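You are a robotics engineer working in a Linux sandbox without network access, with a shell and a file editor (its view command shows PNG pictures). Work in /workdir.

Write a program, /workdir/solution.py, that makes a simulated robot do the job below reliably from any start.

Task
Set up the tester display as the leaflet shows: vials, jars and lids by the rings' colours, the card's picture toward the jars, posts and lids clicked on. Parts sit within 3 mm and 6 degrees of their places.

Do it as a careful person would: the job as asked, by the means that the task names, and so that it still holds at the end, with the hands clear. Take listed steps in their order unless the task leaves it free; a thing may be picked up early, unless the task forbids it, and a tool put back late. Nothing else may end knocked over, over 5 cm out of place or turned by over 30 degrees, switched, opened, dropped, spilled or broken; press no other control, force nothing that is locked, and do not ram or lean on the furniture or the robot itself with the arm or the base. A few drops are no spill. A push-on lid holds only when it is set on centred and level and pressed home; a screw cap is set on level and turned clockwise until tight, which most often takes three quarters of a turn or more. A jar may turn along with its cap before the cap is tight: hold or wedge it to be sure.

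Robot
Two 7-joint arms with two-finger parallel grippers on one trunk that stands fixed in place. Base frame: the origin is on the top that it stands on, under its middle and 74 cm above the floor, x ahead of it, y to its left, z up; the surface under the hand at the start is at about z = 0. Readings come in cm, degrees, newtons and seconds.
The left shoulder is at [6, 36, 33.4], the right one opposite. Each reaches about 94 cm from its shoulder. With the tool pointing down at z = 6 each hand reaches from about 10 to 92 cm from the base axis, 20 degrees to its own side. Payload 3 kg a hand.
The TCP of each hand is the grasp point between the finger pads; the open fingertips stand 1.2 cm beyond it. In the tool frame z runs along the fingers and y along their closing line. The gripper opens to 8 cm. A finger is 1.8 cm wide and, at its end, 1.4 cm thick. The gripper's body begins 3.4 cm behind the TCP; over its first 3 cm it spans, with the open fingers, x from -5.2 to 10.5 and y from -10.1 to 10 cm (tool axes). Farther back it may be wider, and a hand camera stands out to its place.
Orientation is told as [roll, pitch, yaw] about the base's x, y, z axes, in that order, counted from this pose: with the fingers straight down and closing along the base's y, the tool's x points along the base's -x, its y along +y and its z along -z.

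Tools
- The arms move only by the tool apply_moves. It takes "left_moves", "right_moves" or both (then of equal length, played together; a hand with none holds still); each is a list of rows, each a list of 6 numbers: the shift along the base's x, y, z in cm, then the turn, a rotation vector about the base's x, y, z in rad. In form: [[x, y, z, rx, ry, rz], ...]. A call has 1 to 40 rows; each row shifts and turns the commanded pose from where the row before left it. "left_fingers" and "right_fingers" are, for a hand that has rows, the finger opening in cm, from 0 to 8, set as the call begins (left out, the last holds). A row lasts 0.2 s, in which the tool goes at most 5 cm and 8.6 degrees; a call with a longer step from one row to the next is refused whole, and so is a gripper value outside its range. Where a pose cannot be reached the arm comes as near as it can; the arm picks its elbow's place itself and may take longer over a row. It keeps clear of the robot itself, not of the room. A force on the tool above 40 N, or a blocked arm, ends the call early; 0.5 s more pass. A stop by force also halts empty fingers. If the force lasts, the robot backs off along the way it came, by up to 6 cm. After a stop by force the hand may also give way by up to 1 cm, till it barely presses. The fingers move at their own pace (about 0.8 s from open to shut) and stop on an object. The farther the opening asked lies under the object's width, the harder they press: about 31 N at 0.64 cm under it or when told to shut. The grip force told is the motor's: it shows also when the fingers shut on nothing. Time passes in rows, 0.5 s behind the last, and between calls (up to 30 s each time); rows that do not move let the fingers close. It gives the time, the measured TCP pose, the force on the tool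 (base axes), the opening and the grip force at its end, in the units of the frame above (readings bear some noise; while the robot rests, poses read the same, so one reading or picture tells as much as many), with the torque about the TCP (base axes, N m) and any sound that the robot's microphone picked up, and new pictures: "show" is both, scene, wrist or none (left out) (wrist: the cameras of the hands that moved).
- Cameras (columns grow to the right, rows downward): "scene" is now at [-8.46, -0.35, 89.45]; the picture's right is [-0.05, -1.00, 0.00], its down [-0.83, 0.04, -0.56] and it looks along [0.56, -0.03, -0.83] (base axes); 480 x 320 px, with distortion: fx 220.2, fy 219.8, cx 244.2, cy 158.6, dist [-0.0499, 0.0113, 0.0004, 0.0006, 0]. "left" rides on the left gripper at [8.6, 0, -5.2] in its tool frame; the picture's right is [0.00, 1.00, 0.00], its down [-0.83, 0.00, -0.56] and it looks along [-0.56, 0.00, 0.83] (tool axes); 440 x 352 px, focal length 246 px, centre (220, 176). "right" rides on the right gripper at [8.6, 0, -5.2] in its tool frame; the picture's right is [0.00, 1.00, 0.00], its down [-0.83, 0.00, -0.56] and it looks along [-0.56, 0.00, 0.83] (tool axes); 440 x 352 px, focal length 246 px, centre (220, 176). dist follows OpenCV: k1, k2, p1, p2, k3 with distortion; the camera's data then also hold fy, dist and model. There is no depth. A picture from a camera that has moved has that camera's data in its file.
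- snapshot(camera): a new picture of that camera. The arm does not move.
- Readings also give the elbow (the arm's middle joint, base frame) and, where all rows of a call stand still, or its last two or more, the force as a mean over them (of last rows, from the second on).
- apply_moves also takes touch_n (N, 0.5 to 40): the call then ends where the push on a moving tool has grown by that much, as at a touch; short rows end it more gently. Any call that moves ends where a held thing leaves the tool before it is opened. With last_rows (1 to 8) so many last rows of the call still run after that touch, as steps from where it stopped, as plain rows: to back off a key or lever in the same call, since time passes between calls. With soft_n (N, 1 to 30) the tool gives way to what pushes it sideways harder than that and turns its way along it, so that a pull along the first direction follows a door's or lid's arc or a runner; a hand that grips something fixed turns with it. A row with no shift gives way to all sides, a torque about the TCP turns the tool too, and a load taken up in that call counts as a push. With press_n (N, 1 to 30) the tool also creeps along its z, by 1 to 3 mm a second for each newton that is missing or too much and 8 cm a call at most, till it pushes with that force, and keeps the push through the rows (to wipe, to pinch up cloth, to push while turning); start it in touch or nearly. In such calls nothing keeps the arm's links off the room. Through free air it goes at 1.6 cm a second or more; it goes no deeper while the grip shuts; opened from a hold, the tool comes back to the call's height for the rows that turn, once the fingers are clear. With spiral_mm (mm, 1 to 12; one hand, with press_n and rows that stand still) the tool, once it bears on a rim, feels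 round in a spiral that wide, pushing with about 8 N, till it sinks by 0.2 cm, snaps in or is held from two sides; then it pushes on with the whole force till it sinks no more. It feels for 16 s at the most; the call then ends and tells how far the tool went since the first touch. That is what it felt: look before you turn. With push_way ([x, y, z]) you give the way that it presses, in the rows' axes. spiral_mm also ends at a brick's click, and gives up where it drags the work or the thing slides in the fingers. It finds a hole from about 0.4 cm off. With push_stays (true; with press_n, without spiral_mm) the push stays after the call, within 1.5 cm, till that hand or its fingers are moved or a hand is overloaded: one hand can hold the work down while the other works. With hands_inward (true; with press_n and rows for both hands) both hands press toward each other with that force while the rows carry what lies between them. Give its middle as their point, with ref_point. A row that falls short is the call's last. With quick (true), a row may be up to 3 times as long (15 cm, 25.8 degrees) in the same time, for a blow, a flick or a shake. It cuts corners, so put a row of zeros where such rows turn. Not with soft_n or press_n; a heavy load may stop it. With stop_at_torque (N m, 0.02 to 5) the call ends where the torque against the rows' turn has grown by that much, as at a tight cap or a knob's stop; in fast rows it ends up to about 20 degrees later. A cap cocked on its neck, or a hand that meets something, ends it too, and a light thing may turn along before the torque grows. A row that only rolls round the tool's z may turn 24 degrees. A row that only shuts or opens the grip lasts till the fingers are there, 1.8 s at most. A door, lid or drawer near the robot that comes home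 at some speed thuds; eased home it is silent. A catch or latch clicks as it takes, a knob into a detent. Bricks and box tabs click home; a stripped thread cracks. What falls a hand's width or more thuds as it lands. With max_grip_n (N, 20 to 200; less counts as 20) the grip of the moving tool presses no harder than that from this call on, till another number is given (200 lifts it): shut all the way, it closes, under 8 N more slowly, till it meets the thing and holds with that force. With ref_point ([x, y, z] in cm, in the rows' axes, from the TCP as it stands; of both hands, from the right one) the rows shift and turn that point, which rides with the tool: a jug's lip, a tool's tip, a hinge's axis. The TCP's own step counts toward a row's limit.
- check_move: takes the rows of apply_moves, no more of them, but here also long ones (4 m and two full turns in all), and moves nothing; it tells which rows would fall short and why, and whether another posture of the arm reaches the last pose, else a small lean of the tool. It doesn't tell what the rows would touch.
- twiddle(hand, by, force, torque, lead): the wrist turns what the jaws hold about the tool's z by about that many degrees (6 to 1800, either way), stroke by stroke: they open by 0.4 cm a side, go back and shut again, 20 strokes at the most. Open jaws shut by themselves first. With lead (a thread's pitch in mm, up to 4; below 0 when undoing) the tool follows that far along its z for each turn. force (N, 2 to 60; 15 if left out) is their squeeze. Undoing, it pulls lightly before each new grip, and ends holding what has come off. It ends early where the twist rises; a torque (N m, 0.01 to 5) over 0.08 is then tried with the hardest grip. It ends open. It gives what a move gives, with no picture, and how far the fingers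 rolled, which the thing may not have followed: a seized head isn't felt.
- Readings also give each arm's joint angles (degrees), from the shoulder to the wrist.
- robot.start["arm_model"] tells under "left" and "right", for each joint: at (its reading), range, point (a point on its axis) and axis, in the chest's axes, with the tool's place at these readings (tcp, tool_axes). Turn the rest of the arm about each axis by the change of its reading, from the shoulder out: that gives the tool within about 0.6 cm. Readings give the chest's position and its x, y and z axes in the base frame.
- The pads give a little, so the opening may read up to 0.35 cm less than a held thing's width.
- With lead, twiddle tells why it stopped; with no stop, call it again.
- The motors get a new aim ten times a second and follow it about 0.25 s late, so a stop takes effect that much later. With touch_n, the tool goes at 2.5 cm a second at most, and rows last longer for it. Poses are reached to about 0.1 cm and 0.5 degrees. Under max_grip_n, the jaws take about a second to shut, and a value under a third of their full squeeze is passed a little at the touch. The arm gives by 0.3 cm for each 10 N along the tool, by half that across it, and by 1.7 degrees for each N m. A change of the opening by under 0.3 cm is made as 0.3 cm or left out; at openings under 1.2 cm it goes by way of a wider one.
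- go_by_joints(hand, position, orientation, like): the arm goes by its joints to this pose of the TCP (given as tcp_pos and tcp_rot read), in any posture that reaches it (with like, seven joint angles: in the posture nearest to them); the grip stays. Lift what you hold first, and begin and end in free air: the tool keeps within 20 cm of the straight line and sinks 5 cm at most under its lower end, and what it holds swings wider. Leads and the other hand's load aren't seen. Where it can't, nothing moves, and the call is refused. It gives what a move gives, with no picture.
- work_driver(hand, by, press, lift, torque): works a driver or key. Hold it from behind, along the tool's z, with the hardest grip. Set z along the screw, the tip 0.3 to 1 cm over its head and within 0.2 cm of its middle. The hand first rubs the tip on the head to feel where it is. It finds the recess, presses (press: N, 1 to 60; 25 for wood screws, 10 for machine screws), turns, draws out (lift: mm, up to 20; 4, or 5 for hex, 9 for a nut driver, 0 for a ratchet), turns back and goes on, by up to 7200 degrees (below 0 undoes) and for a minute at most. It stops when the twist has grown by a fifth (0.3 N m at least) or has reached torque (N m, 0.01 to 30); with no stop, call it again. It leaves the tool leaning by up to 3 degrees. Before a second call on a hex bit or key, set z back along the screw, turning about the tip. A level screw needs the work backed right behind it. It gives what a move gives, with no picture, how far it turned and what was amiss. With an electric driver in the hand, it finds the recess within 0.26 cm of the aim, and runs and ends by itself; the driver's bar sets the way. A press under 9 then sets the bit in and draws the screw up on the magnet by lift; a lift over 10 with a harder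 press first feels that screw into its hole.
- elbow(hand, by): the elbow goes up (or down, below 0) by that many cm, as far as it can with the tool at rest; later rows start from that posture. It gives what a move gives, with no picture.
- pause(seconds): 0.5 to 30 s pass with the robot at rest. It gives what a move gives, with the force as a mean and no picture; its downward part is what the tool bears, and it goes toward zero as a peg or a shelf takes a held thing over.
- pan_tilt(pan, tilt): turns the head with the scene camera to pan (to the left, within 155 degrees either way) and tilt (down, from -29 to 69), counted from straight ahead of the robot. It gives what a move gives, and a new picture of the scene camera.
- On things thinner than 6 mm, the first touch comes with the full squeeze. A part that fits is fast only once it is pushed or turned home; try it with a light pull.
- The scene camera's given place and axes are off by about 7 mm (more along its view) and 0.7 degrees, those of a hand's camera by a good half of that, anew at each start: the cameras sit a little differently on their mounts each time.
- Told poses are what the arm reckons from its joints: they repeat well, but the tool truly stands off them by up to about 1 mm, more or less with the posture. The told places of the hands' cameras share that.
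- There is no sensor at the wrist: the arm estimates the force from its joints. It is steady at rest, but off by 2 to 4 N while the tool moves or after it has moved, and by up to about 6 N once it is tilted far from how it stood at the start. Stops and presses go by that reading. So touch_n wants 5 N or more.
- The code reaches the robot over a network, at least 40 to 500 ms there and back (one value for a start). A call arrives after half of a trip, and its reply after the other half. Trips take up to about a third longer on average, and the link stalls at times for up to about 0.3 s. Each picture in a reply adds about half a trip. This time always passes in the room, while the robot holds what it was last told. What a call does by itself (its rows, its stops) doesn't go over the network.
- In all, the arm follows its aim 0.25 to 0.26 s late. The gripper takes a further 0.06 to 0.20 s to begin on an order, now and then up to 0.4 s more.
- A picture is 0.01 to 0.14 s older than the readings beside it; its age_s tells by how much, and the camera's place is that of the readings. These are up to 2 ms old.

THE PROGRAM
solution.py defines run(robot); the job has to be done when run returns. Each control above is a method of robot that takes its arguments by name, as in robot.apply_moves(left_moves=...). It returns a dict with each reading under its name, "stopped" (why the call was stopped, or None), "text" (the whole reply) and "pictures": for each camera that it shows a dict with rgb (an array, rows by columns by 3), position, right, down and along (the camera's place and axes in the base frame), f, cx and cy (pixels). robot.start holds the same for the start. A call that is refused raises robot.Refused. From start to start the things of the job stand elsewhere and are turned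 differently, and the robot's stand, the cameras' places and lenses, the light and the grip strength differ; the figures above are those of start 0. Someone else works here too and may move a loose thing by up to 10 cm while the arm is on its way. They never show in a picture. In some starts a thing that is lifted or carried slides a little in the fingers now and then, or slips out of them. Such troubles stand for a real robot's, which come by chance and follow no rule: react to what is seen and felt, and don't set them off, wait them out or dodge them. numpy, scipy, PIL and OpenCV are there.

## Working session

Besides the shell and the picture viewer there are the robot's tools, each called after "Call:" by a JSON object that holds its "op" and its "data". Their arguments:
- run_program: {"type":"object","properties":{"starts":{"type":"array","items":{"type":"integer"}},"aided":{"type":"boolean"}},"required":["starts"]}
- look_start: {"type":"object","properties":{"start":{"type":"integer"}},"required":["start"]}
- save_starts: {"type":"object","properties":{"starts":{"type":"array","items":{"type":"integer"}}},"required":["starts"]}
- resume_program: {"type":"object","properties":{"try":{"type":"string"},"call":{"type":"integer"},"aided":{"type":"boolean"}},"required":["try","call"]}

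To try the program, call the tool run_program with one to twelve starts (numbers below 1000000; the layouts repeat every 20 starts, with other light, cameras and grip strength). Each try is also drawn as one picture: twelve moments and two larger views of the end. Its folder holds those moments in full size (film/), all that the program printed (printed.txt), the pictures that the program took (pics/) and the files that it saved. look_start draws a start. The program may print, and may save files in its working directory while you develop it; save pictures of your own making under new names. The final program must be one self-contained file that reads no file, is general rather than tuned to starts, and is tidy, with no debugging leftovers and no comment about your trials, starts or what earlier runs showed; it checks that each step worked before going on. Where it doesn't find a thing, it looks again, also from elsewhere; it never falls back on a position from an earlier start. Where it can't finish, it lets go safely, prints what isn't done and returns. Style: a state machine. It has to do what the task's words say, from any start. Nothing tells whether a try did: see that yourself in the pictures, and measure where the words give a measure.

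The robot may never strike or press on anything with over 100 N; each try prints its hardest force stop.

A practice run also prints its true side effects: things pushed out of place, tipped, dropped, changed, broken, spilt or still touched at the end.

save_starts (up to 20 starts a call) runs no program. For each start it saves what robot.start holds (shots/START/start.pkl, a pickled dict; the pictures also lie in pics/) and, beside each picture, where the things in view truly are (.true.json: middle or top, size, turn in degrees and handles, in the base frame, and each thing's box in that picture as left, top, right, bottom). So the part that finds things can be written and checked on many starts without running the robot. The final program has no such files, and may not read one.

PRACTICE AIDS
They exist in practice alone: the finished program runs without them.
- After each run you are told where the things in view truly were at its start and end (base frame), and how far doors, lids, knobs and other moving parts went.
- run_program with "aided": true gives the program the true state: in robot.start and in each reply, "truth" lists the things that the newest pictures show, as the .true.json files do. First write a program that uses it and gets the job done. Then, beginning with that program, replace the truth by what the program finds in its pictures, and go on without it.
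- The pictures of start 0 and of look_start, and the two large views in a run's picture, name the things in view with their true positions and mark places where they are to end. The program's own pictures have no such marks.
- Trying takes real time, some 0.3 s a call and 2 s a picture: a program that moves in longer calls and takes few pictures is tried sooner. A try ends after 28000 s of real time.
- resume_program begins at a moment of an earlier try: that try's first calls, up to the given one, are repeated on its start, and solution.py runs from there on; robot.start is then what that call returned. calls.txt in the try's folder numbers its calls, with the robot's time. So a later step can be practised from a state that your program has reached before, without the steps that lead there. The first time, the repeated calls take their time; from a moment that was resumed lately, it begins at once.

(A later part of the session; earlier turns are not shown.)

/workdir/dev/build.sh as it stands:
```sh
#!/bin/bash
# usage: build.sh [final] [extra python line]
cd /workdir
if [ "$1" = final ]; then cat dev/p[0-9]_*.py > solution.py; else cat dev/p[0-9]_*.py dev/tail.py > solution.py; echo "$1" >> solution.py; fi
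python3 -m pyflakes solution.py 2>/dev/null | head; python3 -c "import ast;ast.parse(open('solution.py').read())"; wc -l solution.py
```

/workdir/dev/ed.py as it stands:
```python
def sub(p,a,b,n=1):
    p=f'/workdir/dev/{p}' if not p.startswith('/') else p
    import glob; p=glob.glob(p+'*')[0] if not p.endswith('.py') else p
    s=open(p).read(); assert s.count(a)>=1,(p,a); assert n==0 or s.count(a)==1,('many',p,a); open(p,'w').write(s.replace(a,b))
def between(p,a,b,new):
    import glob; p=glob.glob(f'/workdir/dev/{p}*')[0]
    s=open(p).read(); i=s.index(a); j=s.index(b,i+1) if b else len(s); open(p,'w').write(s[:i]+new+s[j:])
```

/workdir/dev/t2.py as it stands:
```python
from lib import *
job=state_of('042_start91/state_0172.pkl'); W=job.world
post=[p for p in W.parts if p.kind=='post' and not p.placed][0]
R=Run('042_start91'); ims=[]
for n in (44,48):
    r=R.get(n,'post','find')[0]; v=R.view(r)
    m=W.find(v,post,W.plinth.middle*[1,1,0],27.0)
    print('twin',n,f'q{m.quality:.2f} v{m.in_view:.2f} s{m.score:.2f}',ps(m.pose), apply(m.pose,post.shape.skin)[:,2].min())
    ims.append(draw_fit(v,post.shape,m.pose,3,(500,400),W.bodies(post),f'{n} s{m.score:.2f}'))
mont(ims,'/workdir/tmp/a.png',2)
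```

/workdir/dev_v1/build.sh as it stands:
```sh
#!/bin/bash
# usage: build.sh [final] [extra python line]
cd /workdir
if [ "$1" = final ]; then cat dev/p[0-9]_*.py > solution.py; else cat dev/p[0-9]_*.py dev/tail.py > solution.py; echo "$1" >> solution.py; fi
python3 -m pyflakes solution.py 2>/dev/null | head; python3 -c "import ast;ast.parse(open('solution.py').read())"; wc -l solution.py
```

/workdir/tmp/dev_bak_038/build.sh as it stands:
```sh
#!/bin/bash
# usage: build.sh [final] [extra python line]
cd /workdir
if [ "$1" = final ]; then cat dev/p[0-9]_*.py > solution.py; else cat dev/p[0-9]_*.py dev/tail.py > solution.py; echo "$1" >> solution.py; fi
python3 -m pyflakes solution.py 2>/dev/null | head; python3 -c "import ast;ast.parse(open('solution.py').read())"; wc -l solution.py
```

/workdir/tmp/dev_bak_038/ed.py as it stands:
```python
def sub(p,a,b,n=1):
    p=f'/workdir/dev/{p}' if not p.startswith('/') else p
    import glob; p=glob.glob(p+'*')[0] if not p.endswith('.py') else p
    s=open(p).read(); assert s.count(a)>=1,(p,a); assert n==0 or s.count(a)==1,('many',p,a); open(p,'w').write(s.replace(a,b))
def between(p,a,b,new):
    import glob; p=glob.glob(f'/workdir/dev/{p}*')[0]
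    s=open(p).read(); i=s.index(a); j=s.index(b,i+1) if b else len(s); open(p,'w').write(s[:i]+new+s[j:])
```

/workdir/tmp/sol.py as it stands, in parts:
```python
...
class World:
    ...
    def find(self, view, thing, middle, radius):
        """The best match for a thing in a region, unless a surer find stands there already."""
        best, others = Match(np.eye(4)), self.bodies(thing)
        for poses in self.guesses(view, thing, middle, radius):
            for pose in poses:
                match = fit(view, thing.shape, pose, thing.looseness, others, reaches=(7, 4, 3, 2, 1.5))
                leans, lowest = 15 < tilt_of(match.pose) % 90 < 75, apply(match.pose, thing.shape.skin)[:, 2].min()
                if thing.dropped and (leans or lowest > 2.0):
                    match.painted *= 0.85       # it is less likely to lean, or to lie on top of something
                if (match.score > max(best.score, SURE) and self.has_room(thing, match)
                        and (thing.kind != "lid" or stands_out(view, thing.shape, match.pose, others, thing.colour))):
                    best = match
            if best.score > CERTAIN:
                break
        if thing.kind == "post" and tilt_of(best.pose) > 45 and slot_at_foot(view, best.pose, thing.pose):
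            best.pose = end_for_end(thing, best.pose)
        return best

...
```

View /workdir/tmp/a.png

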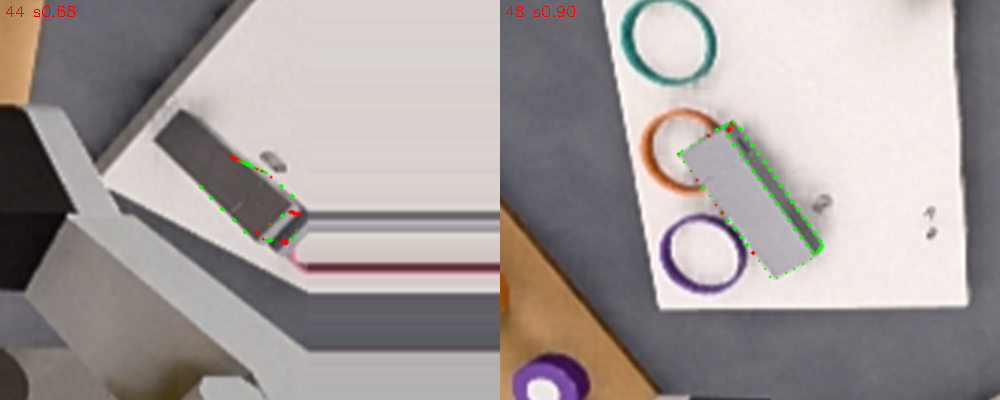

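```bash
cd /workdir/dev && cat > e1.py <<'EOF'
from ed import *
sub('p5','''                if thing.dropped and (leans or lowest > 2.0):
''','''                if thing.kind == "post" and lowest > 4.5:
                    continue                    # nothing that high would bear it
                if thing.dropped and (leans or lowest > 2.0):
''')
EOF
python3 e1.py; python3 t2.py 2>&1 | head -3; ./build.sh "_DROPS={'post':(9,22,1.0)}; _STOP = lambda job, name: job.setbacks > 12 or (name == 'choose_part' and all(p.placed for p in job.world.parts if p.kind in ('post', 'riser')))"
```

```text
twin 44 q0.92 v0.70 s0.65 (53.43,-17.72,3.23) y146.5 t3.5 3.1627956885962405
twin 48 q0.90 v1.00 s0.90 (44.22,-2.64,2.59) y89.7 t88.6 1.5716697271222848
2295 solution.py
```

Call:
{"op": "run_program", "data": {"starts": [2,5,8,13,16,24]}}

```text
start 2: the program ran to its end; ended at 547 s after 167 calls; force stops 0; side effects: none; picture: runs/044_start2/film.png
truly, at the start (base frame, cm): display plinth middle [51.3, 3.3, 1.3], turned -107.0 degrees; display riser middle [46.5, -27.5, 2.6], turned 90.0 degrees; header card middle [36.2, -27.5, 4.8], turned 90.0 degrees; pink serum vial middle [59.1, -27.3, 3.8], turned 7.0 degrees; pink cream jar middle [67.6, 32.8, 1.6], turned 168.0 degrees; teal serum vial middle [66.7, -33.4, 1.1], turned -91.0 degrees; teal cream jar middle [59.0, 32.7, 2.2], turned 90.0 degrees; orange serum vial middle [67.6, -17.1, 3.2], turned 137.0 degrees; orange cream jar middle [52.0, 25.5, 2.2], turned 90.0 degrees; purple serum vial middle [65.4, -26.3, 3.2], turned 68.0 degrees; purple cream jar middle [52.0, 32.7, 2.2], turned 90.0 degrees; card post middle [41.0, 40.5, 4.6], turned 90.0 degrees; card post middle [52.0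, 40.5, 4.6], turned 90.0 degrees; pink jar lid middle [38.0, 32.7, 1.3], turned 90.0 degrees; teal jar lid middle [38.0, 25.5, 1.3], turned 90.0 degrees; orange jar lid middle [45.0, 32.7, 1.3], turned 90.0 degrees
truly, at the end (base frame, cm): display plinth middle [51.3, 3.3, 1.3], turned -107.0 degrees; display riser middle [46.5, -27.5, 2.6], turned 90.0 degrees; header card middle [36.2, -27.5, 4.8], turned 90.0 degrees; pink serum vial middle [59.1, -27.3, 3.8], turned 7.0 degrees; pink cream jar middle [67.6, 32.8, 1.6], turned 168.0 degrees; teal serum vial middle [66.7, -33.4, 1.1], turned -91.0 degrees; teal cream jar middle [59.0, 32.7, 2.2], turned 90.0 degrees; orange serum vial middle [67.6, -17.1, 3.2], turned 137.0 degrees; orange cream jar middle [52.0, 25.5, 2.2], turned 90.0 degrees; purple serum vial middle [65.4, -26.3, 3.2], turned 68.0 degrees; purple cream jar middle [52.0, 32.7, 2.2], turned 90.0 degrees; card post middle [49.1, 17.5, 2.7], turned 79.0 degrees; card post middle [60.2, 7.9, 5.4], turned 73.0 degrees; pink jar lid middle [38.0, 32.7, 1.3], turned 90.0 degrees; teal jar lid middle [38.0, 25.5, 1.3], turned 90.0 degrees; orange jar lid middle [45.0, 32.7, 1.3], turned 90.0 degrees
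carry (post): practice drop
post: set
carry (post): practice drop
size_up (post): it is not where it was
size_up (post): no hand gets a look at it
size_up (post): no hand gets a look at it
size_up (post): no hand gets a look at it
size_up (post): no hand gets a look at it
size_up (post): no hand gets a look at it
size_up (post): no hand gets a look at it
size_up (post): no hand gets a look at it
size_up (post): no hand gets a look at it
Not done: post, riser, card, pink vial, teal vial, orange vial, purple vial, pink jar, teal jar, orange jar, purple jar, pink lid, teal lid, orange lid, purple lid
calls 167 pics 35 sim 547s real 949s

start 5: the program ran to its end; ended at 1487 s after 318 calls; force stops 0; side effects: none; picture: runs/044_start5/film.png
truly, at the start (base frame, cm): display plinth middle [49.4, 10.5, 1.3], turned 176.0 degrees; display riser middle [65.5, -15.6, 2.4], turned -100.0 degrees; header card middle [36.2, -22.5, 4.8], turned 90.0 degrees; pink serum vial middle [53.6, -21.1, 3.8], turned 64.0 degrees; pink cream jar middle [67.1, 35.5, 1.6], turned 4.0 degrees; teal serum vial middle [52.7, -30.4, 3.8], turned 130.0 degrees; teal cream jar middle [60.8, 38.6, 2.2], turned 43.0 degrees; orange serum vial middle [54.1, -14.2, 3.8], turned 113.0 degrees; orange cream jar middle [52.0, 30.5, 2.2], turned 90.0 degrees; purple serum vial middle [58.0, -25.3, 3.8], turned 90.0 degrees; purple cream jar middle [52.0, 37.7, 2.2], turned 90.0 degrees; card post middle [41.0, 45.5, 4.6], turned 90.0 degrees; card post middle [52.0, 45.5, 4.6], turned 90.0 degrees; pink jar lid middle [38.0, 37.7, 1.3], turned 90.0 degrees; teal jar lid middle [38.0, 30.5, 1.3], turned 90.0 degrees; orange jar lid middle [45.0, 37.7, 1.3], turned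 90.0 degrees
truly, at the end (base frame, cm): display plinth middle [49.4, 10.5, 1.3], turned 176.0 degrees; display riser middle [65.5, -15.6, 2.4], turned -100.0 degrees; header card middle [36.2, -22.5, 4.8], turned 90.0 degrees; pink serum vial middle [53.6, -21.1, 3.8], turned 64.0 degrees; pink cream jar middle [67.1, 35.5, 1.6], turned 4.0 degrees; teal serum vial middle [52.7, -30.4, 3.8], turned 130.0 degrees; teal cream jar middle [60.8, 38.6, 2.2], turned 43.0 degrees; orange serum vial middle [54.1, -14.2, 3.8], turned 113.0 degrees; orange cream jar middle [52.0, 30.5, 2.2], turned 90.0 degrees; purple serum vial middle [58.0, -25.3, 3.8], turned 90.0 degrees; purple cream jar middle [52.0, 37.7, 2.2], turned 90.0 degrees; card post middle [42.8, -2.2, 0.9], turned -168.0 degrees; card post middle [69.1, 8.3, 1.3], turned 63.0 degrees; pink jar lid middle [38.0, 37.7, 1.3], turned 90.0 degrees; teal jar lid middle [38.0, 30.5, 1.3], turned 90.0 degrees; orange jar lid middle [45.0, 37.7, 1.3], turned 90.0 degrees
carry (post): practice drop
approach (post): no grip is free and in reach
carry (post): practice drop
approach (post): it is not where it was
approach (post): no grip is free and in reach
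approach (post): no grip is free and in reach
approach (post): no grip is free and in reach
size_up (post): it is not where it was
approach (post): no grip is free and in reach
approach (post): no grip is free and in reach
Not done: post, post, riser, card, pink vial, teal vial, orange vial, purple vial, pink jar, teal jar, orange jar, purple jar, pink lid, teal lid, orange lid, purple lid
calls 318 pics 67 sim 1487s real 2558s

start 8: the program ran to its end; ended at 305 s after 172 calls; force stops 0; side effects: none; picture: runs/044_start8/film.png
truly, at the start (base frame, cm): display plinth middle [45.0, -1.8, 1.3], turned 88.0 degrees; display riser middle [43.5, -27.1, 2.6], turned 76.0 degrees; header card middle [36.2, -32.5, 4.8], turned 90.0 degrees; pink serum vial middle [66.8, -30.1, 1.1], turned -88.0 degrees; pink cream jar middle [59.9, 21.2, 2.2], turned -148.0 degrees; teal serum vial middle [58.0, -44.5, 3.8], turned 60.0 degrees; teal cream jar middle [61.1, 28.2, 2.2], turned 89.0 degrees; orange serum vial middle [66.8, -24.9, 3.2], turned -35.0 degrees; orange cream jar middle [51.4, 19.8, 2.2], turned 90.0 degrees; purple serum vial middle [66.9, -35.1, 3.2], turned 129.0 degrees; purple cream jar middle [55.6, 27.0, 2.2], turned 90.0 degrees; card post middle [40.4, 34.8, 4.6], turned 90.0 degrees; card post middle [51.4, 34.8, 4.6], turned 90.0 degrees; pink jar lid middle [38.6, 25.1, 1.3], turned -159.0 degrees; teal jar lid middle [37.9, 18.3, 1.3], turned -116.0 degrees; orange jar lid middle [44.4, 27.0, 1.3], turned 90.0 degrees
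truly, at the end (base frame, cm): display plinth middle [45.1, -1.8, 1.3], turned 88.0 degrees; display riser middle [43.7, -1.7, 3.4], turned -92.0 degrees; header card middle [36.2, -32.5, 4.8], turned 90.0 degrees; pink serum vial middle [66.8, -30.1, 1.1], turned -88.0 degrees; pink cream jar middle [59.9, 21.2, 2.2], turned -148.0 degrees; teal serum vial middle [58.0, -44.5, 3.8], turned 60.0 degrees; teal cream jar middle [61.1, 28.2, 2.2], turned 89.0 degrees; orange serum vial middle [66.8, -24.9, 3.2], turned -35.0 degrees; orange cream jar middle [51.4, 19.8, 2.2], turned 90.0 degrees; purple serum vial middle [66.9, -35.1, 3.2], turned 129.0 degrees; purple cream jar middle [55.6, 27.0, 2.2], turned 90.0 degrees; card post middle [37.7, -8.5, 5.4], turned 88.0 degrees; card post middle [38.2, 5.4, 5.4], turned 88.0 degrees; pink jar lid middle [38.6, 25.1, 1.3], turned -159.0 degrees; teal jar lid middle [37.9, 18.3, 1.3], turned -116.0 degrees; orange jar lid middle [44.4, 27.0, 1.3], turned 90.0 degrees
carry (post): practice drop
post: set
carry (post): practice drop
post: set
riser: set
stopped early
calls 172 pics 38 sim 305s real 409s

start 13: the program ran to its end; ended at 589 s after 217 calls; force stops 0; side effects: none; picture: runs/044_start13/film.png
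truly, at the start (base frame, cm): display plinth middle [57.3, 1.4, 1.3], turned 11.0 degrees; display riser middle [47.5, -28.0, 2.6], turned 108.0 degrees; header card middle [36.2, -32.5, 4.8], turned 90.0 degrees; pink serum vial middle [67.9, -29.2, 3.2], turned 75.0 degrees; pink cream jar middle [59.0, 20.5, 2.2], turned 90.0 degrees; teal serum vial middle [56.2, -48.5, 1.1], turned 2.0 degrees; teal cream jar middle [66.8, 16.7, 1.6], turned 86.0 degrees; orange serum vial middle [56.0, -22.1, 3.8], turned -75.0 degrees; orange cream jar middle [52.0, 20.5, 2.2], turned 90.0 degrees; purple serum vial middle [61.2, -35.8, 3.8], turned 7.0 degrees; purple cream jar middle [52.0, 27.7, 2.2], turned 90.0 degrees; card post middle [41.0, 35.5, 4.6], turned 90.0 degrees; card post middle [52.0, 35.5, 4.6], turned 90.0 degrees; pink jar lid middle [38.0, 27.7, 1.3], turned 90.0 degrees; teal jar lid middle [38.0, 20.5, 1.3], turned 90.0 degrees; orange jar lid middle [45.0, 27.7, 1.3], turned 90.0 degrees
truly, at the end (base frame, cm): display plinth middle [57.3, 1.4, 1.3], turned 11.0 degrees; display riser middle [57.0, 2.7, 3.4], turned 11.0 degrees; header card middle [36.2, -32.5, 4.8], turned 90.0 degrees; pink cream jar middle [59.0, 20.5, 2.2], turned 90.0 degrees; teal cream jar middle [66.8, 16.7, 1.6], turned 86.0 degrees; orange serum vial middle [56.0, -22.1, 3.8], turned -75.0 degrees; orange cream jar middle [52.0, 20.5, 2.2], turned 90.0 degrees; purple cream jar middle [52.0, 27.7, 2.2], turned 90.0 degrees; card post middle [62.8, 9.7, 5.4], turned 11.0 degrees; card post middle [49.1, 7.0, 5.4], turned -169.0 degrees; pink jar lid middle [38.0, 27.7, 1.3], turned 90.0 degrees; teal jar lid middle [38.0, 20.5, 1.3], turned 90.0 degrees; orange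 jar lid middle [45.0, 27.7, 1.3], turned 90.0 degrees; purple jar lid middle [45.0, 20.5, 1.3], turned 90.0 degrees; jar board middle [48.0, 28.5, 0.3], turned 90.0 degrees; display leaflet middle [21.0, -1.9, 13.3], turned 92.0 degrees
carry (post): practice drop
size_up (post): it is not where it was
post: set
carry (post): practice drop
post: set
riser: set
stopped early
calls 217 pics 46 sim 588s real 929s

start 16: the program ran to its end; ended at 840 s after 253 calls; force stops 0; side effects: none; picture: runs/044_start16/film.png
truly, at the start (base frame, cm): display plinth middle [51.3, -2.7, 1.3], turned 171.0 degrees; display riser middle [66.5, -33.7, 2.3], turned 97.0 degrees; header card middle [36.2, -32.5, 4.8], turned 90.0 degrees; pink serum vial middle [56.3, -31.5, 3.8], turned 82.0 degrees; pink cream jar middle [67.5, 23.9, 1.6], turned 57.0 degrees; teal serum vial middle [48.5, -36.9, 3.8], turned 176.0 degrees; teal cream jar middle [59.0, 25.9, 2.2], turned 91.0 degrees; orange serum vial middle [55.0, -27.1, 3.8], turned 113.0 degrees; orange cream jar middle [52.1, 18.6, 2.2], turned 91.0 degrees; purple serum vial middle [58.0, -35.3, 3.8], turned 90.0 degrees; purple cream jar middle [52.0, 25.8, 2.2], turned 91.0 degrees; card post middle [40.9, 33.4, 4.6], turned 91.0 degrees; card post middle [51.9, 33.6, 4.6], turned 91.0 degrees; pink jar lid middle [38.0, 25.6, 1.3], turned 91.0 degrees; teal jar lid middle [38.1, 18.4, 1.3], turned 91.0 degrees; orange jar lid middle [45.0, 25.7, 1.3], turned 91.0 degrees
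truly, at the end (base frame, cm): display plinth middle [51.1, -2.5, 1.3], turned 170.0 degrees; display riser middle [50.8, -3.8, 3.4], turned 170.0 degrees; header card middle [36.2, -32.5, 4.8], turned 90.0 degrees; pink serum vial middle [56.3, -31.5, 3.8], turned 82.0 degrees; pink cream jar middle [67.5, 23.9, 1.6], turned 57.0 degrees; teal serum vial middle [48.5, -36.9, 3.8], turned 176.0 degrees; teal cream jar middle [59.0, 25.9, 2.2], turned 91.0 degrees; orange serum vial middle [55.0, -27.1, 3.8], turned 113.0 degrees; orange cream jar middle [52.1, 18.6, 2.2], turned 91.0 degrees; purple serum vial middle [58.0, -35.3, 3.8], turned 90.0 degrees; purple cream jar middle [52.0, 25.8, 2.2], turned 91.0 degrees; card post middle [56.8, -10.7, 5.4], turned 170.0 degrees; card post middle [43.0, -8.3, 5.4], turned -9.0 degrees; pink jar lid middle [38.0, 25.6, 1.3], turned 91.0 degrees; teal jar lid middle [38.1, 18.4, 1.3], turned 91.0 degrees; orange jar lid middle [45.0, 25.7, 1.3], turned 91.0 degrees
carry (post): practice drop
insert (post): it stands on the rim of its seat
post: set
carry (post): practice drop
approach (post): no grip is free and in reach
approach (post): it is not where it was
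post: set
riser: set
stopped early
calls 253 pics 54 sim 840s real 1350s

start 24: the program ran to its end; ended at 1257 s after 320 calls; force stops 0; side effects: none; picture: runs/044_start24/film.png
truly, at the start (base frame, cm): display plinth middle [54.3, -6.2, 1.3], turned 170.0 degrees; display riser middle [48.9, -32.8, 2.6], turned -99.0 degrees; header card middle [35.8, -38.0, 4.8], turned 92.0 degrees; pink serum vial middle [67.3, -27.6, 3.2], turned 4.0 degrees; pink cream jar middle [67.6, 11.1, 1.6], turned -6.0 degrees; teal serum vial middle [54.3, -48.0, 3.8], turned 68.0 degrees; teal cream jar middle [64.5, 21.8, 1.9], turned -22.0 degrees; orange serum vial middle [58.3, -28.5, 3.8], turned -167.0 degrees; orange cream jar middle [52.0, 15.5, 2.2], turned 90.0 degrees; purple serum vial middle [66.6, -43.5, 1.1], turned -90.0 degrees; purple cream jar middle [52.0, 22.7, 2.2], turned 90.0 degrees; card post middle [41.0, 30.5, 4.6], turned 90.0 degrees; card post middle [52.0, 30.5, 4.6], turned 90.0 degrees; pink jar lid middle [38.0, 22.7, 1.3], turned 90.0 degrees; teal jar lid middle [38.8, 14.6, 1.3], turned 178.0 degrees; orange jar lid middle [45.0, 22.7, 1.3], turned 90.0 degrees
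truly, at the end (base frame, cm): display plinth middle [54.3, -6.2, 1.3], turned 170.0 degrees; display riser middle [48.9, -32.8, 2.6], turned -99.0 degrees; header card middle [35.8, -38.0, 4.8], turned 92.0 degrees; pink serum vial middle [67.3, -27.6, 3.2], turned 4.0 degrees; pink cream jar middle [67.6, 11.1, 1.6], turned -6.0 degrees; teal serum vial middle [54.3, -48.0, 3.8], turned 68.0 degrees; teal cream jar middle [64.5, 21.8, 1.9], turned -22.0 degrees; orange serum vial middle [58.3, -28.5, 3.8], turned -167.0 degrees; orange cream jar middle [52.0, 15.5, 2.2], turned 90.0 degrees; purple serum vial middle [66.6, -43.5, 1.1], turned -90.0 degrees; purple cream jar middle [52.0, 22.7, 2.2], turned 90.0 degrees; card post middle [36.2, -2.0, 0.9], turned 155.0 degrees; card post middle [59.9, -14.4, 5.4], turned 170.0 degrees; pink jar lid middle [38.0, 22.7, 1.3], turned 90.0 degrees; teal jar lid middle [38.8, 14.6, 1.3], turned 178.0 degrees; orange jar lid middle [45.0, 22.7, 1.3], turned 90.0 degrees
carry (post): practice drop
post: set
carry (post): practice drop
approach (post): it is not where it was
approach (post): it is not where it was
find_stopover (post): no grip is free and in reach
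find_stopover (post): no grip is free and in reach
find_stopover (post): no grip is free and in reach
find_stopover (post): no grip is free and in reach
find_stopover (post): no grip is free and in reach
grasp (post): the right hand was stopped: stopped in row 4 (right hand): the held thing left the tool; the commanded pose is now the measured one
Not done: post, riser, card, pink vial, teal vial, orange vial, purple vial, pink jar, teal jar, orange jar, purple jar, pink lid, teal lid, orange lid, purple lid
calls 320 pics 70 sim 1257s real 1811s
```

```bash
cd /workdir && for s in 2 5 24; do echo "#### $s"; grep -n "TROUBLE\|FORCED\|find.*post q0.[1-9]\|find.*post q1\|plan post\|detour" runs/044_start$s/log.txt | cut -c1-170 | awk '/FORCED/{f=1} f' | uniq -f4 | head -50; done
```

```text
#### 2
144:[ 73   152s r 185] FORCED DROP post 11 14
145:[ 73   152s r 185] !! TROUBLE carry post practice drop
155:[ 79   163s r 197]   find 18 post q0.90 v0.98 (57.92,16.10,-0.05) y77.2 t0.5
159:[ 79   163s r 198]   plan post (57.92,16.10,-0.05) y-102.8 t0.5 ('left', (6.0, 1.8, 0.0, 0.0, 0.0, 0.0, 0.0), -103, -107, np.float64(0.65)) 0.0s
160:[ 79   163s r 198]   plan post (40.97,40.46,0.59) y90.0 t0.4 ('left', (6.0, 1.8, 0.0, 0.0, 0.0, 0.0, 0.0), -90, -107, np.float64(1.29)) 0.1s
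162:[ 79   163s r 198]   plan post (57.92,16.10,-0.05) y-102.8 t0.5 ('left', (6.0, 1.8, 0.0, 0.0, 0.0, 0.0, 0.0), -103, -107, np.float64(0.65)) 0.0s
168:[ 83   174s r 207]   plan post (57.88,16.06,0.04) y-102.6 t0.6 ('left', (6.0, 1.8, 0.0, 0.0, 0.0, 0.0, 0.0), -103, -107, np.float64(0.65)) 0.0s
172:[ 85   177s r 280]   find 20 post q0.76 v1.00 (57.98,15.99,-0.01) y-102.5 t0.2
205:[103   233s r 339]   plan post (40.97,40.46,0.59) y90.0 t0.4 ('left', (6.0, 1.8, 0.0, 0.0, 0.0, 0.0, 0.0), -90, -107, np.float64(1.29)) 0.2s
207:[103   233s r 339]   plan post (40.97,40.46,0.59) y90.0 t0.4 ('left', (6.0, 1.8, 0.0, 0.0, 0.0, 0.0, 0.0), -90, -107, np.float64(1.29)) 0.3s
213:[107   240s r 345]   plan post (40.98,40.46,0.56) y90.1 t0.3 ('left', (6.0, 1.8, 0.0, 0.0, 0.0, 0.0, 0.0), -90, -107, np.float64(1.28)) 0.1s
225:[115   253s r 361] FORCED DROP post 9 19
226:[115   253s r 361] !! TROUBLE carry post practice drop
257:[136   370s r 609]   find 30 post q0.73 v0.91 (106.59,-3.41,1.12) y-71.1 t65.0
259:[136   370s r 649]   find 30 post q0.73 v0.90 (106.72,-3.35,1.09) y-70.8 t65.6
262:[136   370s r 649]   plan post (106.59,-3.41,1.12) y-71.1 t65.0 None 0.3s
270:[141   410s r 714] !! TROUBLE size_up post it is not where it was
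294:[157   498s r 867]   find 35 post q0.62 v0.88 (110.37,-3.86,1.22) y-93.5 t91.9
296:[157   498s r 906]   find 35 post q0.66 v0.88 (110.56,-3.82,1.20) y-93.3 t93.2
299:[157   498s r 906]   plan post (110.37,-3.86,1.22) y-93.5 t91.9 None 0.3s
301:[157   498s r 907] !! TROUBLE size_up post no hand gets a look at it
306:[159   531s r 927]   plan post (110.37,-3.86,1.22) y-93.5 t91.9 None 0.2s
308:[159   531s r 928] !! TROUBLE size_up post no hand gets a look at it
312:[160   532s r 929]   plan post (110.37,-3.86,1.22) y-93.5 t91.9 None 0.3s
314:[160   532s r 930] !! TROUBLE size_up post no hand gets a look at it
318:[161   534s r 931]   plan post (110.37,-3.86,1.22) y-93.5 t91.9 None 0.2s
320:[161   534s r 933] !! TROUBLE size_up post no hand gets a look at it
324:[162   536s r 934]   plan post (110.37,-3.86,1.22) y-93.5 t91.9 None 0.4s
326:[162   536s r 936] !! TROUBLE size_up post no hand gets a look at it
330:[163   538s r 938]   plan post (110.37,-3.86,1.22) y-93.5 t91.9 None 0.4s
332:[163   538s r 939] !! TROUBLE size_up post no hand gets a look at it
336:[164   540s r 941]   plan post (110.37,-3.86,1.22) y-93.5 t91.9 None 0.4s
338:[164   540s r 942] !! TROUBLE size_up post no hand gets a look at it
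342:[165   542s r 944]   plan post (110.37,-3.86,1.22) y-93.5 t91.9 None 0.4s
344:[165   542s r 946] !! TROUBLE size_up post no hand gets a look at it
#### 5
163:[ 79   161s r 189] FORCED DROP post 16 17
164:[ 79   161s r 189] !! TROUBLE carry post practice drop
174:[ 85   169s r 277]   find 19 post q0.73 v1.00 (58.07,-1.82,1.43) y158.2 t89.6
178:[ 85   169s r 319]   find 19 post q0.76 v1.00 (58.02,-1.74,1.47) y-41.9 t92.0
183:[ 85   169s r 321]   plan post (58.07,-1.82,1.43) y-21.8 t89.6 ('right', (6.0, 1.8, 0, 0, -70, 0.35, 1.1), 63, 176, np.float64(5.94)) 0.3s
184:[ 85   169s r 321]   plan post (40.91,45.39,0.65) y89.9 t0.2 ('left', (6.0, 1.8, 0.0, 0.0, 0.0, 0.0, 0.0), -90, 176, np.float64(1.04)) 0.1s
191:[ 90   208s r 391]   find 20 post q0.62 v1.00 (58.16,-1.99,1.29) y159.8 t90.3
193:[ 90   208s r 392]   plan post (58.16,-1.99,1.29) y159.8 t90.3 ('right', (6.0, 1.8, 0, 0, -70, 0.35, 1.1), 63, 176, np.float64(4.97)) 0.7s
199:[ 94   234s r 450]   find 21 post q0.61 v1.00 (57.90,-2.07,1.48) y148.2 t90.8
200:[ 94   234s r 450]   plan post (58.09,-1.98,1.27) y-40.7 t90.5 None 0.1s
201:[ 94   234s r 450] !! TROUBLE approach post no grip is free and in reach
206:[ 96   262s r 469]   plan post (58.09,-1.98,1.27) y-40.7 t90.5 None 0.2s
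207:[ 96   262s r 469]   plan post (40.91,45.39,0.65) y89.9 t0.2 ('left', (6.0, 1.8, 0.0, 0.0, 0.0, 0.0, 0.0), -90, 176, np.float64(1.04)) 0.1s
215:[100   270s r 477]   plan post (40.91,45.40,0.61) y90.1 t0.1 ('left', (6.0, 1.8, 0.0, 0.0, 0.0, 0.0, 0.0), -90, 176, np.float64(1.04)) 0.1s
227:[108   284s r 494] FORCED DROP post 15 16
228:[108   284s r 494] !! TROUBLE carry post practice drop
238:[114   295s r 542]   find 24 post q0.76 v1.00 (57.96,-1.74,1.37) y136.3 t91.0
257:[125   375s r 759]   find 27 post q0.72 v1.00 (57.79,-1.85,1.33) y-29.8 t90.4
283:[139   483s r1015]   find 30 post q0.66 v1.00 (57.71,-1.89,1.36) y-32.6 t90.3
313:[157   626s r1275]   find 34 post q0.72 v1.00 (58.07,-2.14,1.39) y-16.1 t90.7
320:[162   663s r1341]   find 35 post q0.79 v1.00 (58.08,-1.87,1.45) y152.3 t90.0
328:[166   699s r1399]   find 36 post q0.77 v1.00 (57.97,-1.75,1.32) y-48.7 t92.0
343:[177   778s r1511]   find 39 post q0.71 v1.00 (57.86,-1.89,1.38) y144.8 t90.9
363:[191   887s r1661]   find 42 post q0.64 v1.00 (57.89,-1.73,1.25) y-45.0 t90.5
389:[209  1032s r1892]   find 46 post q0.77 v1.00 (57.96,-2.08,1.24) y147.7 t89.9
396:[214  1069s r1931]   find 47 post q0.81 v1.00 (58.14,-1.95,1.25) y-37.2 t90.3
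399:[214  1069s r1954]   plan post (58.00,-1.92,1.26) y-36.6 t90.6 None 0.2s
406:[219  1101s r1973]   find 48 post q0.80 v1.00 (57.99,-1.94,1.32) y-20.0 t89.8
408:[219  1101s r1973]   plan post (57.99,-1.94,1.32) y-20.0 t89.8 None 0.2s
416:[224  1111s r1986]   find 49 post q0.68 v1.00 (57.97,-1.84,1.41) y156.7 t89.7
417:[224  1111s r1986]   plan post (57.97,-1.92,1.30) y-14.1 t89.4 None 0.2s
418:[224  1111s r1986]   plan post (57.97,-1.92,1.30) y-14.1 t89.4 ('right', (6.0, 1.8, 0.0, 0.0, 0.0, 0.0, 0.0), 0, -4, np.float64(0.59)) 0.0s
419:[224  1111s r1986]   plan post (57.97,-1.92,1.30) y-14.1 t89.4 ('right', (6.0, 1.8, 0.0, 0.0, 0.0, 0.0, 0.0), 30, -4, np.float64(0.66)) 0.0s
420:[224  1111s r1986]   plan post (57.97,-1.92,1.30) y-14.1 t89.4 ('right', (6.0, 1.8, 0.0, 0.0, 0.0, 0.0, 0.0), 60, -4, np.float64(0.72)) 0.0s
421:[224  1111s r1986]   plan post (57.97,-1.92,1.30) y-14.1 t89.4 ('right', (6.0, 1.8, 0.0, 0.0, 0.0, 0.0, 0.0), 90, -4, np.float64(0.8)) 0.0s
422:[224  1111s r1986]   plan post (57.97,-1.92,1.30) y-14.1 t89.4 ('right', (6.0, 1.8, 0.0, 0.0, 0.0, 0.0, 0.0), -60, -4, np.float64(0.67)) 0.0s
423:[224  1111s r1986]   plan post (57.97,-1.92,1.30) y-14.1 t89.4 ('right', (6.0, 1.8, 0.0, 0.0, 0.0, 0.0, 0.0), -30, -4, np.float64(0.59)) 0.0s
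424:[224  1111s r1986]   plan post (57.97,-1.92,1.30) y-14.1 t89.4 ('right', (6.0, 1.8, 0.0, 0.0, 0.0, 0.0, 0.0), 0, -4, np.float64(0.59)) 0.0s
425:[224  1111s r1986]   plan post (57.97,-1.92,1.30) y-14.1 t89.4 ('right', (6.0, 1.8, 0.0, 0.0, 0.0, 0.0, 0.0), 30, -4, np.float64(0.66)) 0.0s
426:[224  1111s r1986]   plan post (57.97,-1.92,1.30) y-14.1 t89.4 ('right', (6.0, 1.8, 0.0, 0.0, 0.0, 0.0, 0.0), 60, -4, np.float64(0.72)) 0.0s
427:[224  1111s r1986]   plan post (57.97,-1.92,1.30) y-14.1 t89.4 ('right', (6.0, 1.8, 0.0, 0.0, 0.0, 0.0, 0.0), 90, -4, np.float64(0.8)) 0.0s
428:[224  1111s r1986]   plan post (57.97,-1.92,1.30) y-14.1 t89.4 ('right', (6.0, 1.8, 0.0, 0.0, 0.0, 0.0, 0.0), -60, -4, np.float64(0.67)) 0.0s
429:[224  1111s r1986]   plan post (57.97,-1.92,1.30) y-14.1 t89.4 ('right', (6.0, 1.8, 0.0, 0.0, 0.0, 0.0, 0.0), -30, -4, np.float64(0.59)) 0.0s
430:[224  1111s r1986]   plan post (57.97,-1.92,1.30) y-14.1 t89.4 None 0.2s
431:[224  1111s r1986]   plan post (57.97,-1.92,1.30) y-14.1 t89.4 None 0.1s
445:[224  1111s r1988]   plan post (57.97,-1.92,1.30) y-14.1 t89.4 None 0.2s
453:[224  1111s r1989]   plan post (57.97,-1.92,1.30) y-14.1 t89.4 None 0.1s
454:[224  1111s r1989]   plan post (57.97,-1.92,1.30) y-14.1 t89.4 ('left', (6.0, 2.6, 0.0, 90, 0.0, 0.0, 0.4), -90, -94, np.float64(2.05)) 0.3s
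455:[224  1111s r1989]   plan post (57.97,-1.92,1.30) y-14.1 t89.4 ('right', (6.0, 1.8, 0.0, 0.0, 0.0, 0.0, 0.0), 30, -4, np.float64(1.61)) 0.1s
456:[224  1111s r1990]   plan post (57.97,-1.92,1.30) y-14.1 t89.4 ('right', (6.0, 1.8, 0.0, 0.0, 0.0, 0.0, 0.0), 60, -4, np.float64(1.68)) 0.1s
#### 24
149:[ 72   166s r 200] FORCED DROP post 17 18
150:[ 72   166s r 200] !! TROUBLE carry post practice drop
161:[ 79   179s r 215]   find 18 post q1.00 v1.00 (59.74,-11.74,1.40) y165.5 t0.3
165:[ 79   179s r 217]   plan post (59.74,-11.74,1.40) y-14.5 t0.3 ('right', (6.0, 1.8, 0.0, 0.0, 0.0, 0.0, 0.0), -14, -10, np.float64(0.69)) 0.0s
166:[ 79   179s r 217]   plan post (40.88,30.45,0.53) y89.7 t0.5 ('right', (6.0, 1.8, 0.0, 0.0, 0.0, 0.0, 0.0), 90, 170, np.float64(1.07)) 0.1s
168:[ 79   179s r 217]   plan post (59.74,-11.74,1.40) y-14.5 t0.3 ('right', (6.0, 1.8, 0.0, 0.0, 0.0, 0.0, 0.0), -14, -10, np.float64(0.69)) 0.0s
174:[ 83   188s r 226]   plan post (59.73,-11.77,1.38) y-13.8 t0.1 ('right', (6.0, 1.8, 0.0, 0.0, 0.0, 0.0, 0.0), -14, -10, np.float64(0.69)) 0.0s
178:[ 85   191s r 297]   find 20 post q0.78 v1.00 (59.73,-11.80,1.36) y-13.7 t0.8
211:[103   250s r 361]   plan post (40.88,30.45,0.53) y89.7 t0.5 ('right', (6.0, 1.8, 0.0, 0.0, 0.0, 0.0, 0.0), 90, 170, np.float64(1.07)) 0.0s
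219:[107   257s r 368]   plan post (40.97,30.52,0.67) y90.0 t0.2 ('right', (6.0, 1.8, 0.0, 0.0, 0.0, 0.0, 0.0), 90, 170, np.float64(1.07)) 0.0s
231:[115   273s r 388] FORCED DROP post 16 17
232:[115   273s r 388] !! TROUBLE carry post practice drop
285:[154   512s r 868]   find 34 post q0.63 v0.99 (27.67,12.44,0.44) y92.6 t4.1
286:[154   512s r 907]   find 34 post q0.64 v0.98 (27.69,12.55,0.47) y92.2 t4.8
288:[154   512s r 908]   plan post (27.67,12.44,0.44) y92.6 t4.1 ('right', (6.0, 2.6, 0.0, 90, 0.0, 0.0, 0.4), -177, 80, np.float64(2.09)) 0.5s
290:[154   512s r 908]   plan post (27.67,12.44,0.44) y92.6 t4.1 ('right', (6.0, 2.6, 0.0, 90, 0.0, 0.0, 0.4), -177, 80, np.float64(2.09)) 0.4s
297:[158   548s r 948] !! TROUBLE approach post it is not where it was
324:[178   650s r1114]   find 40 post q0.64 v1.00 (36.59,-30.39,1.11) y91.9 t4.7
325:[178   650s r1134]   find 40 post q0.67 v1.00 (36.36,-30.37,1.46) y91.9 t7.1
327:[178   650s r1135]   plan post (36.59,-30.39,1.11) y91.9 t4.7 ('left', (6.0, 2.6, 0.0, 90, 0.0, 0.0, 0.4), -178, -100, np.float64(2.85)) 0.5s
337:[183   689s r1167] !! TROUBLE approach post it is not where it was
403:[234   971s r1536]   find 53 post q0.77 v1.00 (39.06,-18.43,1.11) y93.5 t89.9
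406:[234   971s r1553]   plan post (39.06,-18.43,1.11) y93.5 t89.9 None 0.2s
412:[238  1007s r1570]   find 54 post q0.82 v1.00 (39.17,-18.42,0.98) y92.9 t90.4
414:[238  1007s r1570]   plan post (39.17,-18.42,0.98) y92.9 t90.4 None 0.1s
422:[243  1018s r1579]   find 55 post q0.88 v1.00 (47.29,-17.85,0.98) y-86.5 t90.1
423:[243  1018s r1579]   plan post (39.22,-18.37,1.00) y93.0 t90.6 None 0.1s
424:[243  1018s r1579]   plan post (39.22,-18.37,1.00) y93.0 t90.6 ('left', (6.0, 2.6, 0.0, 90, 0.0, 0.0, 0.4), -90, -100, np.float64(1.46)) 0.1s
425:[243  1018s r1579]   plan post (39.22,-18.37,1.00) y93.0 t90.6 ('left', (6.0, 1.8, 0.0, 0.0, 0.0, 0.0, 0.0), 30, 170, np.float64(1.23)) 0.0s
426:[243  1018s r1579]   plan post (39.22,-18.37,1.00) y93.0 t90.6 ('left', (6.0, 1.8, 0.0, 0.0, 0.0, 0.0, 0.0), -120, 170, np.float64(0.96)) 0.0s
427:[243  1018s r1579]   plan post (39.22,-18.37,1.00) y93.0 t90.6 ('left', (6.0, 1.8, 0.0, 0.0, 0.0, 0.0, 0.0), -90, 170, np.float64(1.25)) 0.0s
428:[243  1018s r1579]   plan post (39.22,-18.37,1.00) y93.0 t90.6 ('left', (6.0, 1.8, 0.0, 0.0, 0.0, 0.0, 0.0), 120, 170, np.float64(0.8)) 0.0s
429:[243  1018s r1579]   plan post (39.22,-18.37,1.00) y93.0 t90.6 ('left', (6.0, 1.8, 0.0, 0.0, 0.0, 0.0, 0.0), -30, 170, np.float64(1.1)) 0.0s
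430:[243  1018s r1579]   plan post (39.22,-18.37,1.00) y93.0 t90.6 ('left', (6.0, 2.6, 0.0, 90, 0.0, 0.0, 0.4), -90, -100, np.float64(1.46)) 0.1s
431:[243  1018s r1579]   plan post (39.22,-18.37,1.00) y93.0 t90.6 ('left', (6.0, 1.8, 0.0, 0.0, 0.0, 0.0, 0.0), 30, 170, np.float64(1.23)) 0.0s
432:[243  1018s r1579]   plan post (39.22,-18.37,1.00) y93.0 t90.6 ('left', (6.0, 1.8, 0.0, 0.0, 0.0, 0.0, 0.0), -120, 170, np.float64(0.96)) 0.0s
433:[243  1018s r1579]   plan post (39.22,-18.37,1.00) y93.0 t90.6 ('left', (6.0, 1.8, 0.0, 0.0, 0.0, 0.0, 0.0), -90, 170, np.float64(1.25)) 0.0s
434:[243  1018s r1579]   plan post (39.22,-18.37,1.00) y93.0 t90.6 ('left', (6.0, 1.8, 0.0, 0.0, 0.0, 0.0, 0.0), 120, 170, np.float64(0.8)) 0.0s
435:[243  1018s r1579]   plan post (39.22,-18.37,1.00) y93.0 t90.6 ('left', (6.0, 1.8, 0.0, 0.0, 0.0, 0.0, 0.0), -30, 170, np.float64(1.1)) 0.0s
436:[243  1018s r1579]   plan post (39.22,-18.37,1.00) y93.0 t90.6 ('right', (6.0, 2.6, 0, 90, -70, 0.72, 1.1), -177, 80, np.float64(4.88)) 0.1s
437:[243  1018s r1579]   plan post (39.22,-18.37,1.00) y93.0 t90.6 None 0.0s
438:[243  1018s r1579]   plan post (39.22,-18.37,1.00) y93.0 t90.6 ('left', (6.0, 2.6, 0, 90, -70, 0.72, 1.1), -117, 80, np.float64(5.14)) 0.0s
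439:[243  1018s r1580]   plan post (39.22,-18.37,1.00) y93.0 t90.6 None 0.0s
447:[243  1018s r1580]   plan post (39.22,-18.37,1.00) y93.0 t90.6 None 0.1s
448:[243  1018s r1580]   plan post (39.22,-18.37,1.00) y93.0 t90.6 None 0.0s
450:[243  1018s r1580]   plan post (39.22,-18.37,1.00) y93.0 t90.6 None 0.1s
452:[243  1018s r1580]   plan post (39.22,-18.37,1.00) y93.0 t90.6 None 0.0s
456:[243  1018s r1580]   plan post (39.22,-18.37,1.00) y93.0 t90.6 None 0.1s
460:[243  1018s r1581]   plan post (39.22,-18.37,1.00) y93.0 t90.6 ('right', (6.0, 2.6, 0, 90, -76, 0.72, 1.3), -177, -177, np.float64(5.35)) 0.1s
461:[243  1018s r1581]   plan post (39.22,-18.37,1.00) y93.0 t90.6 ('left', (6.0, 2.6, 0, 90, -76, 0.72, 1.3), -177, -117, np.float64(4.77)) 0.1s
```

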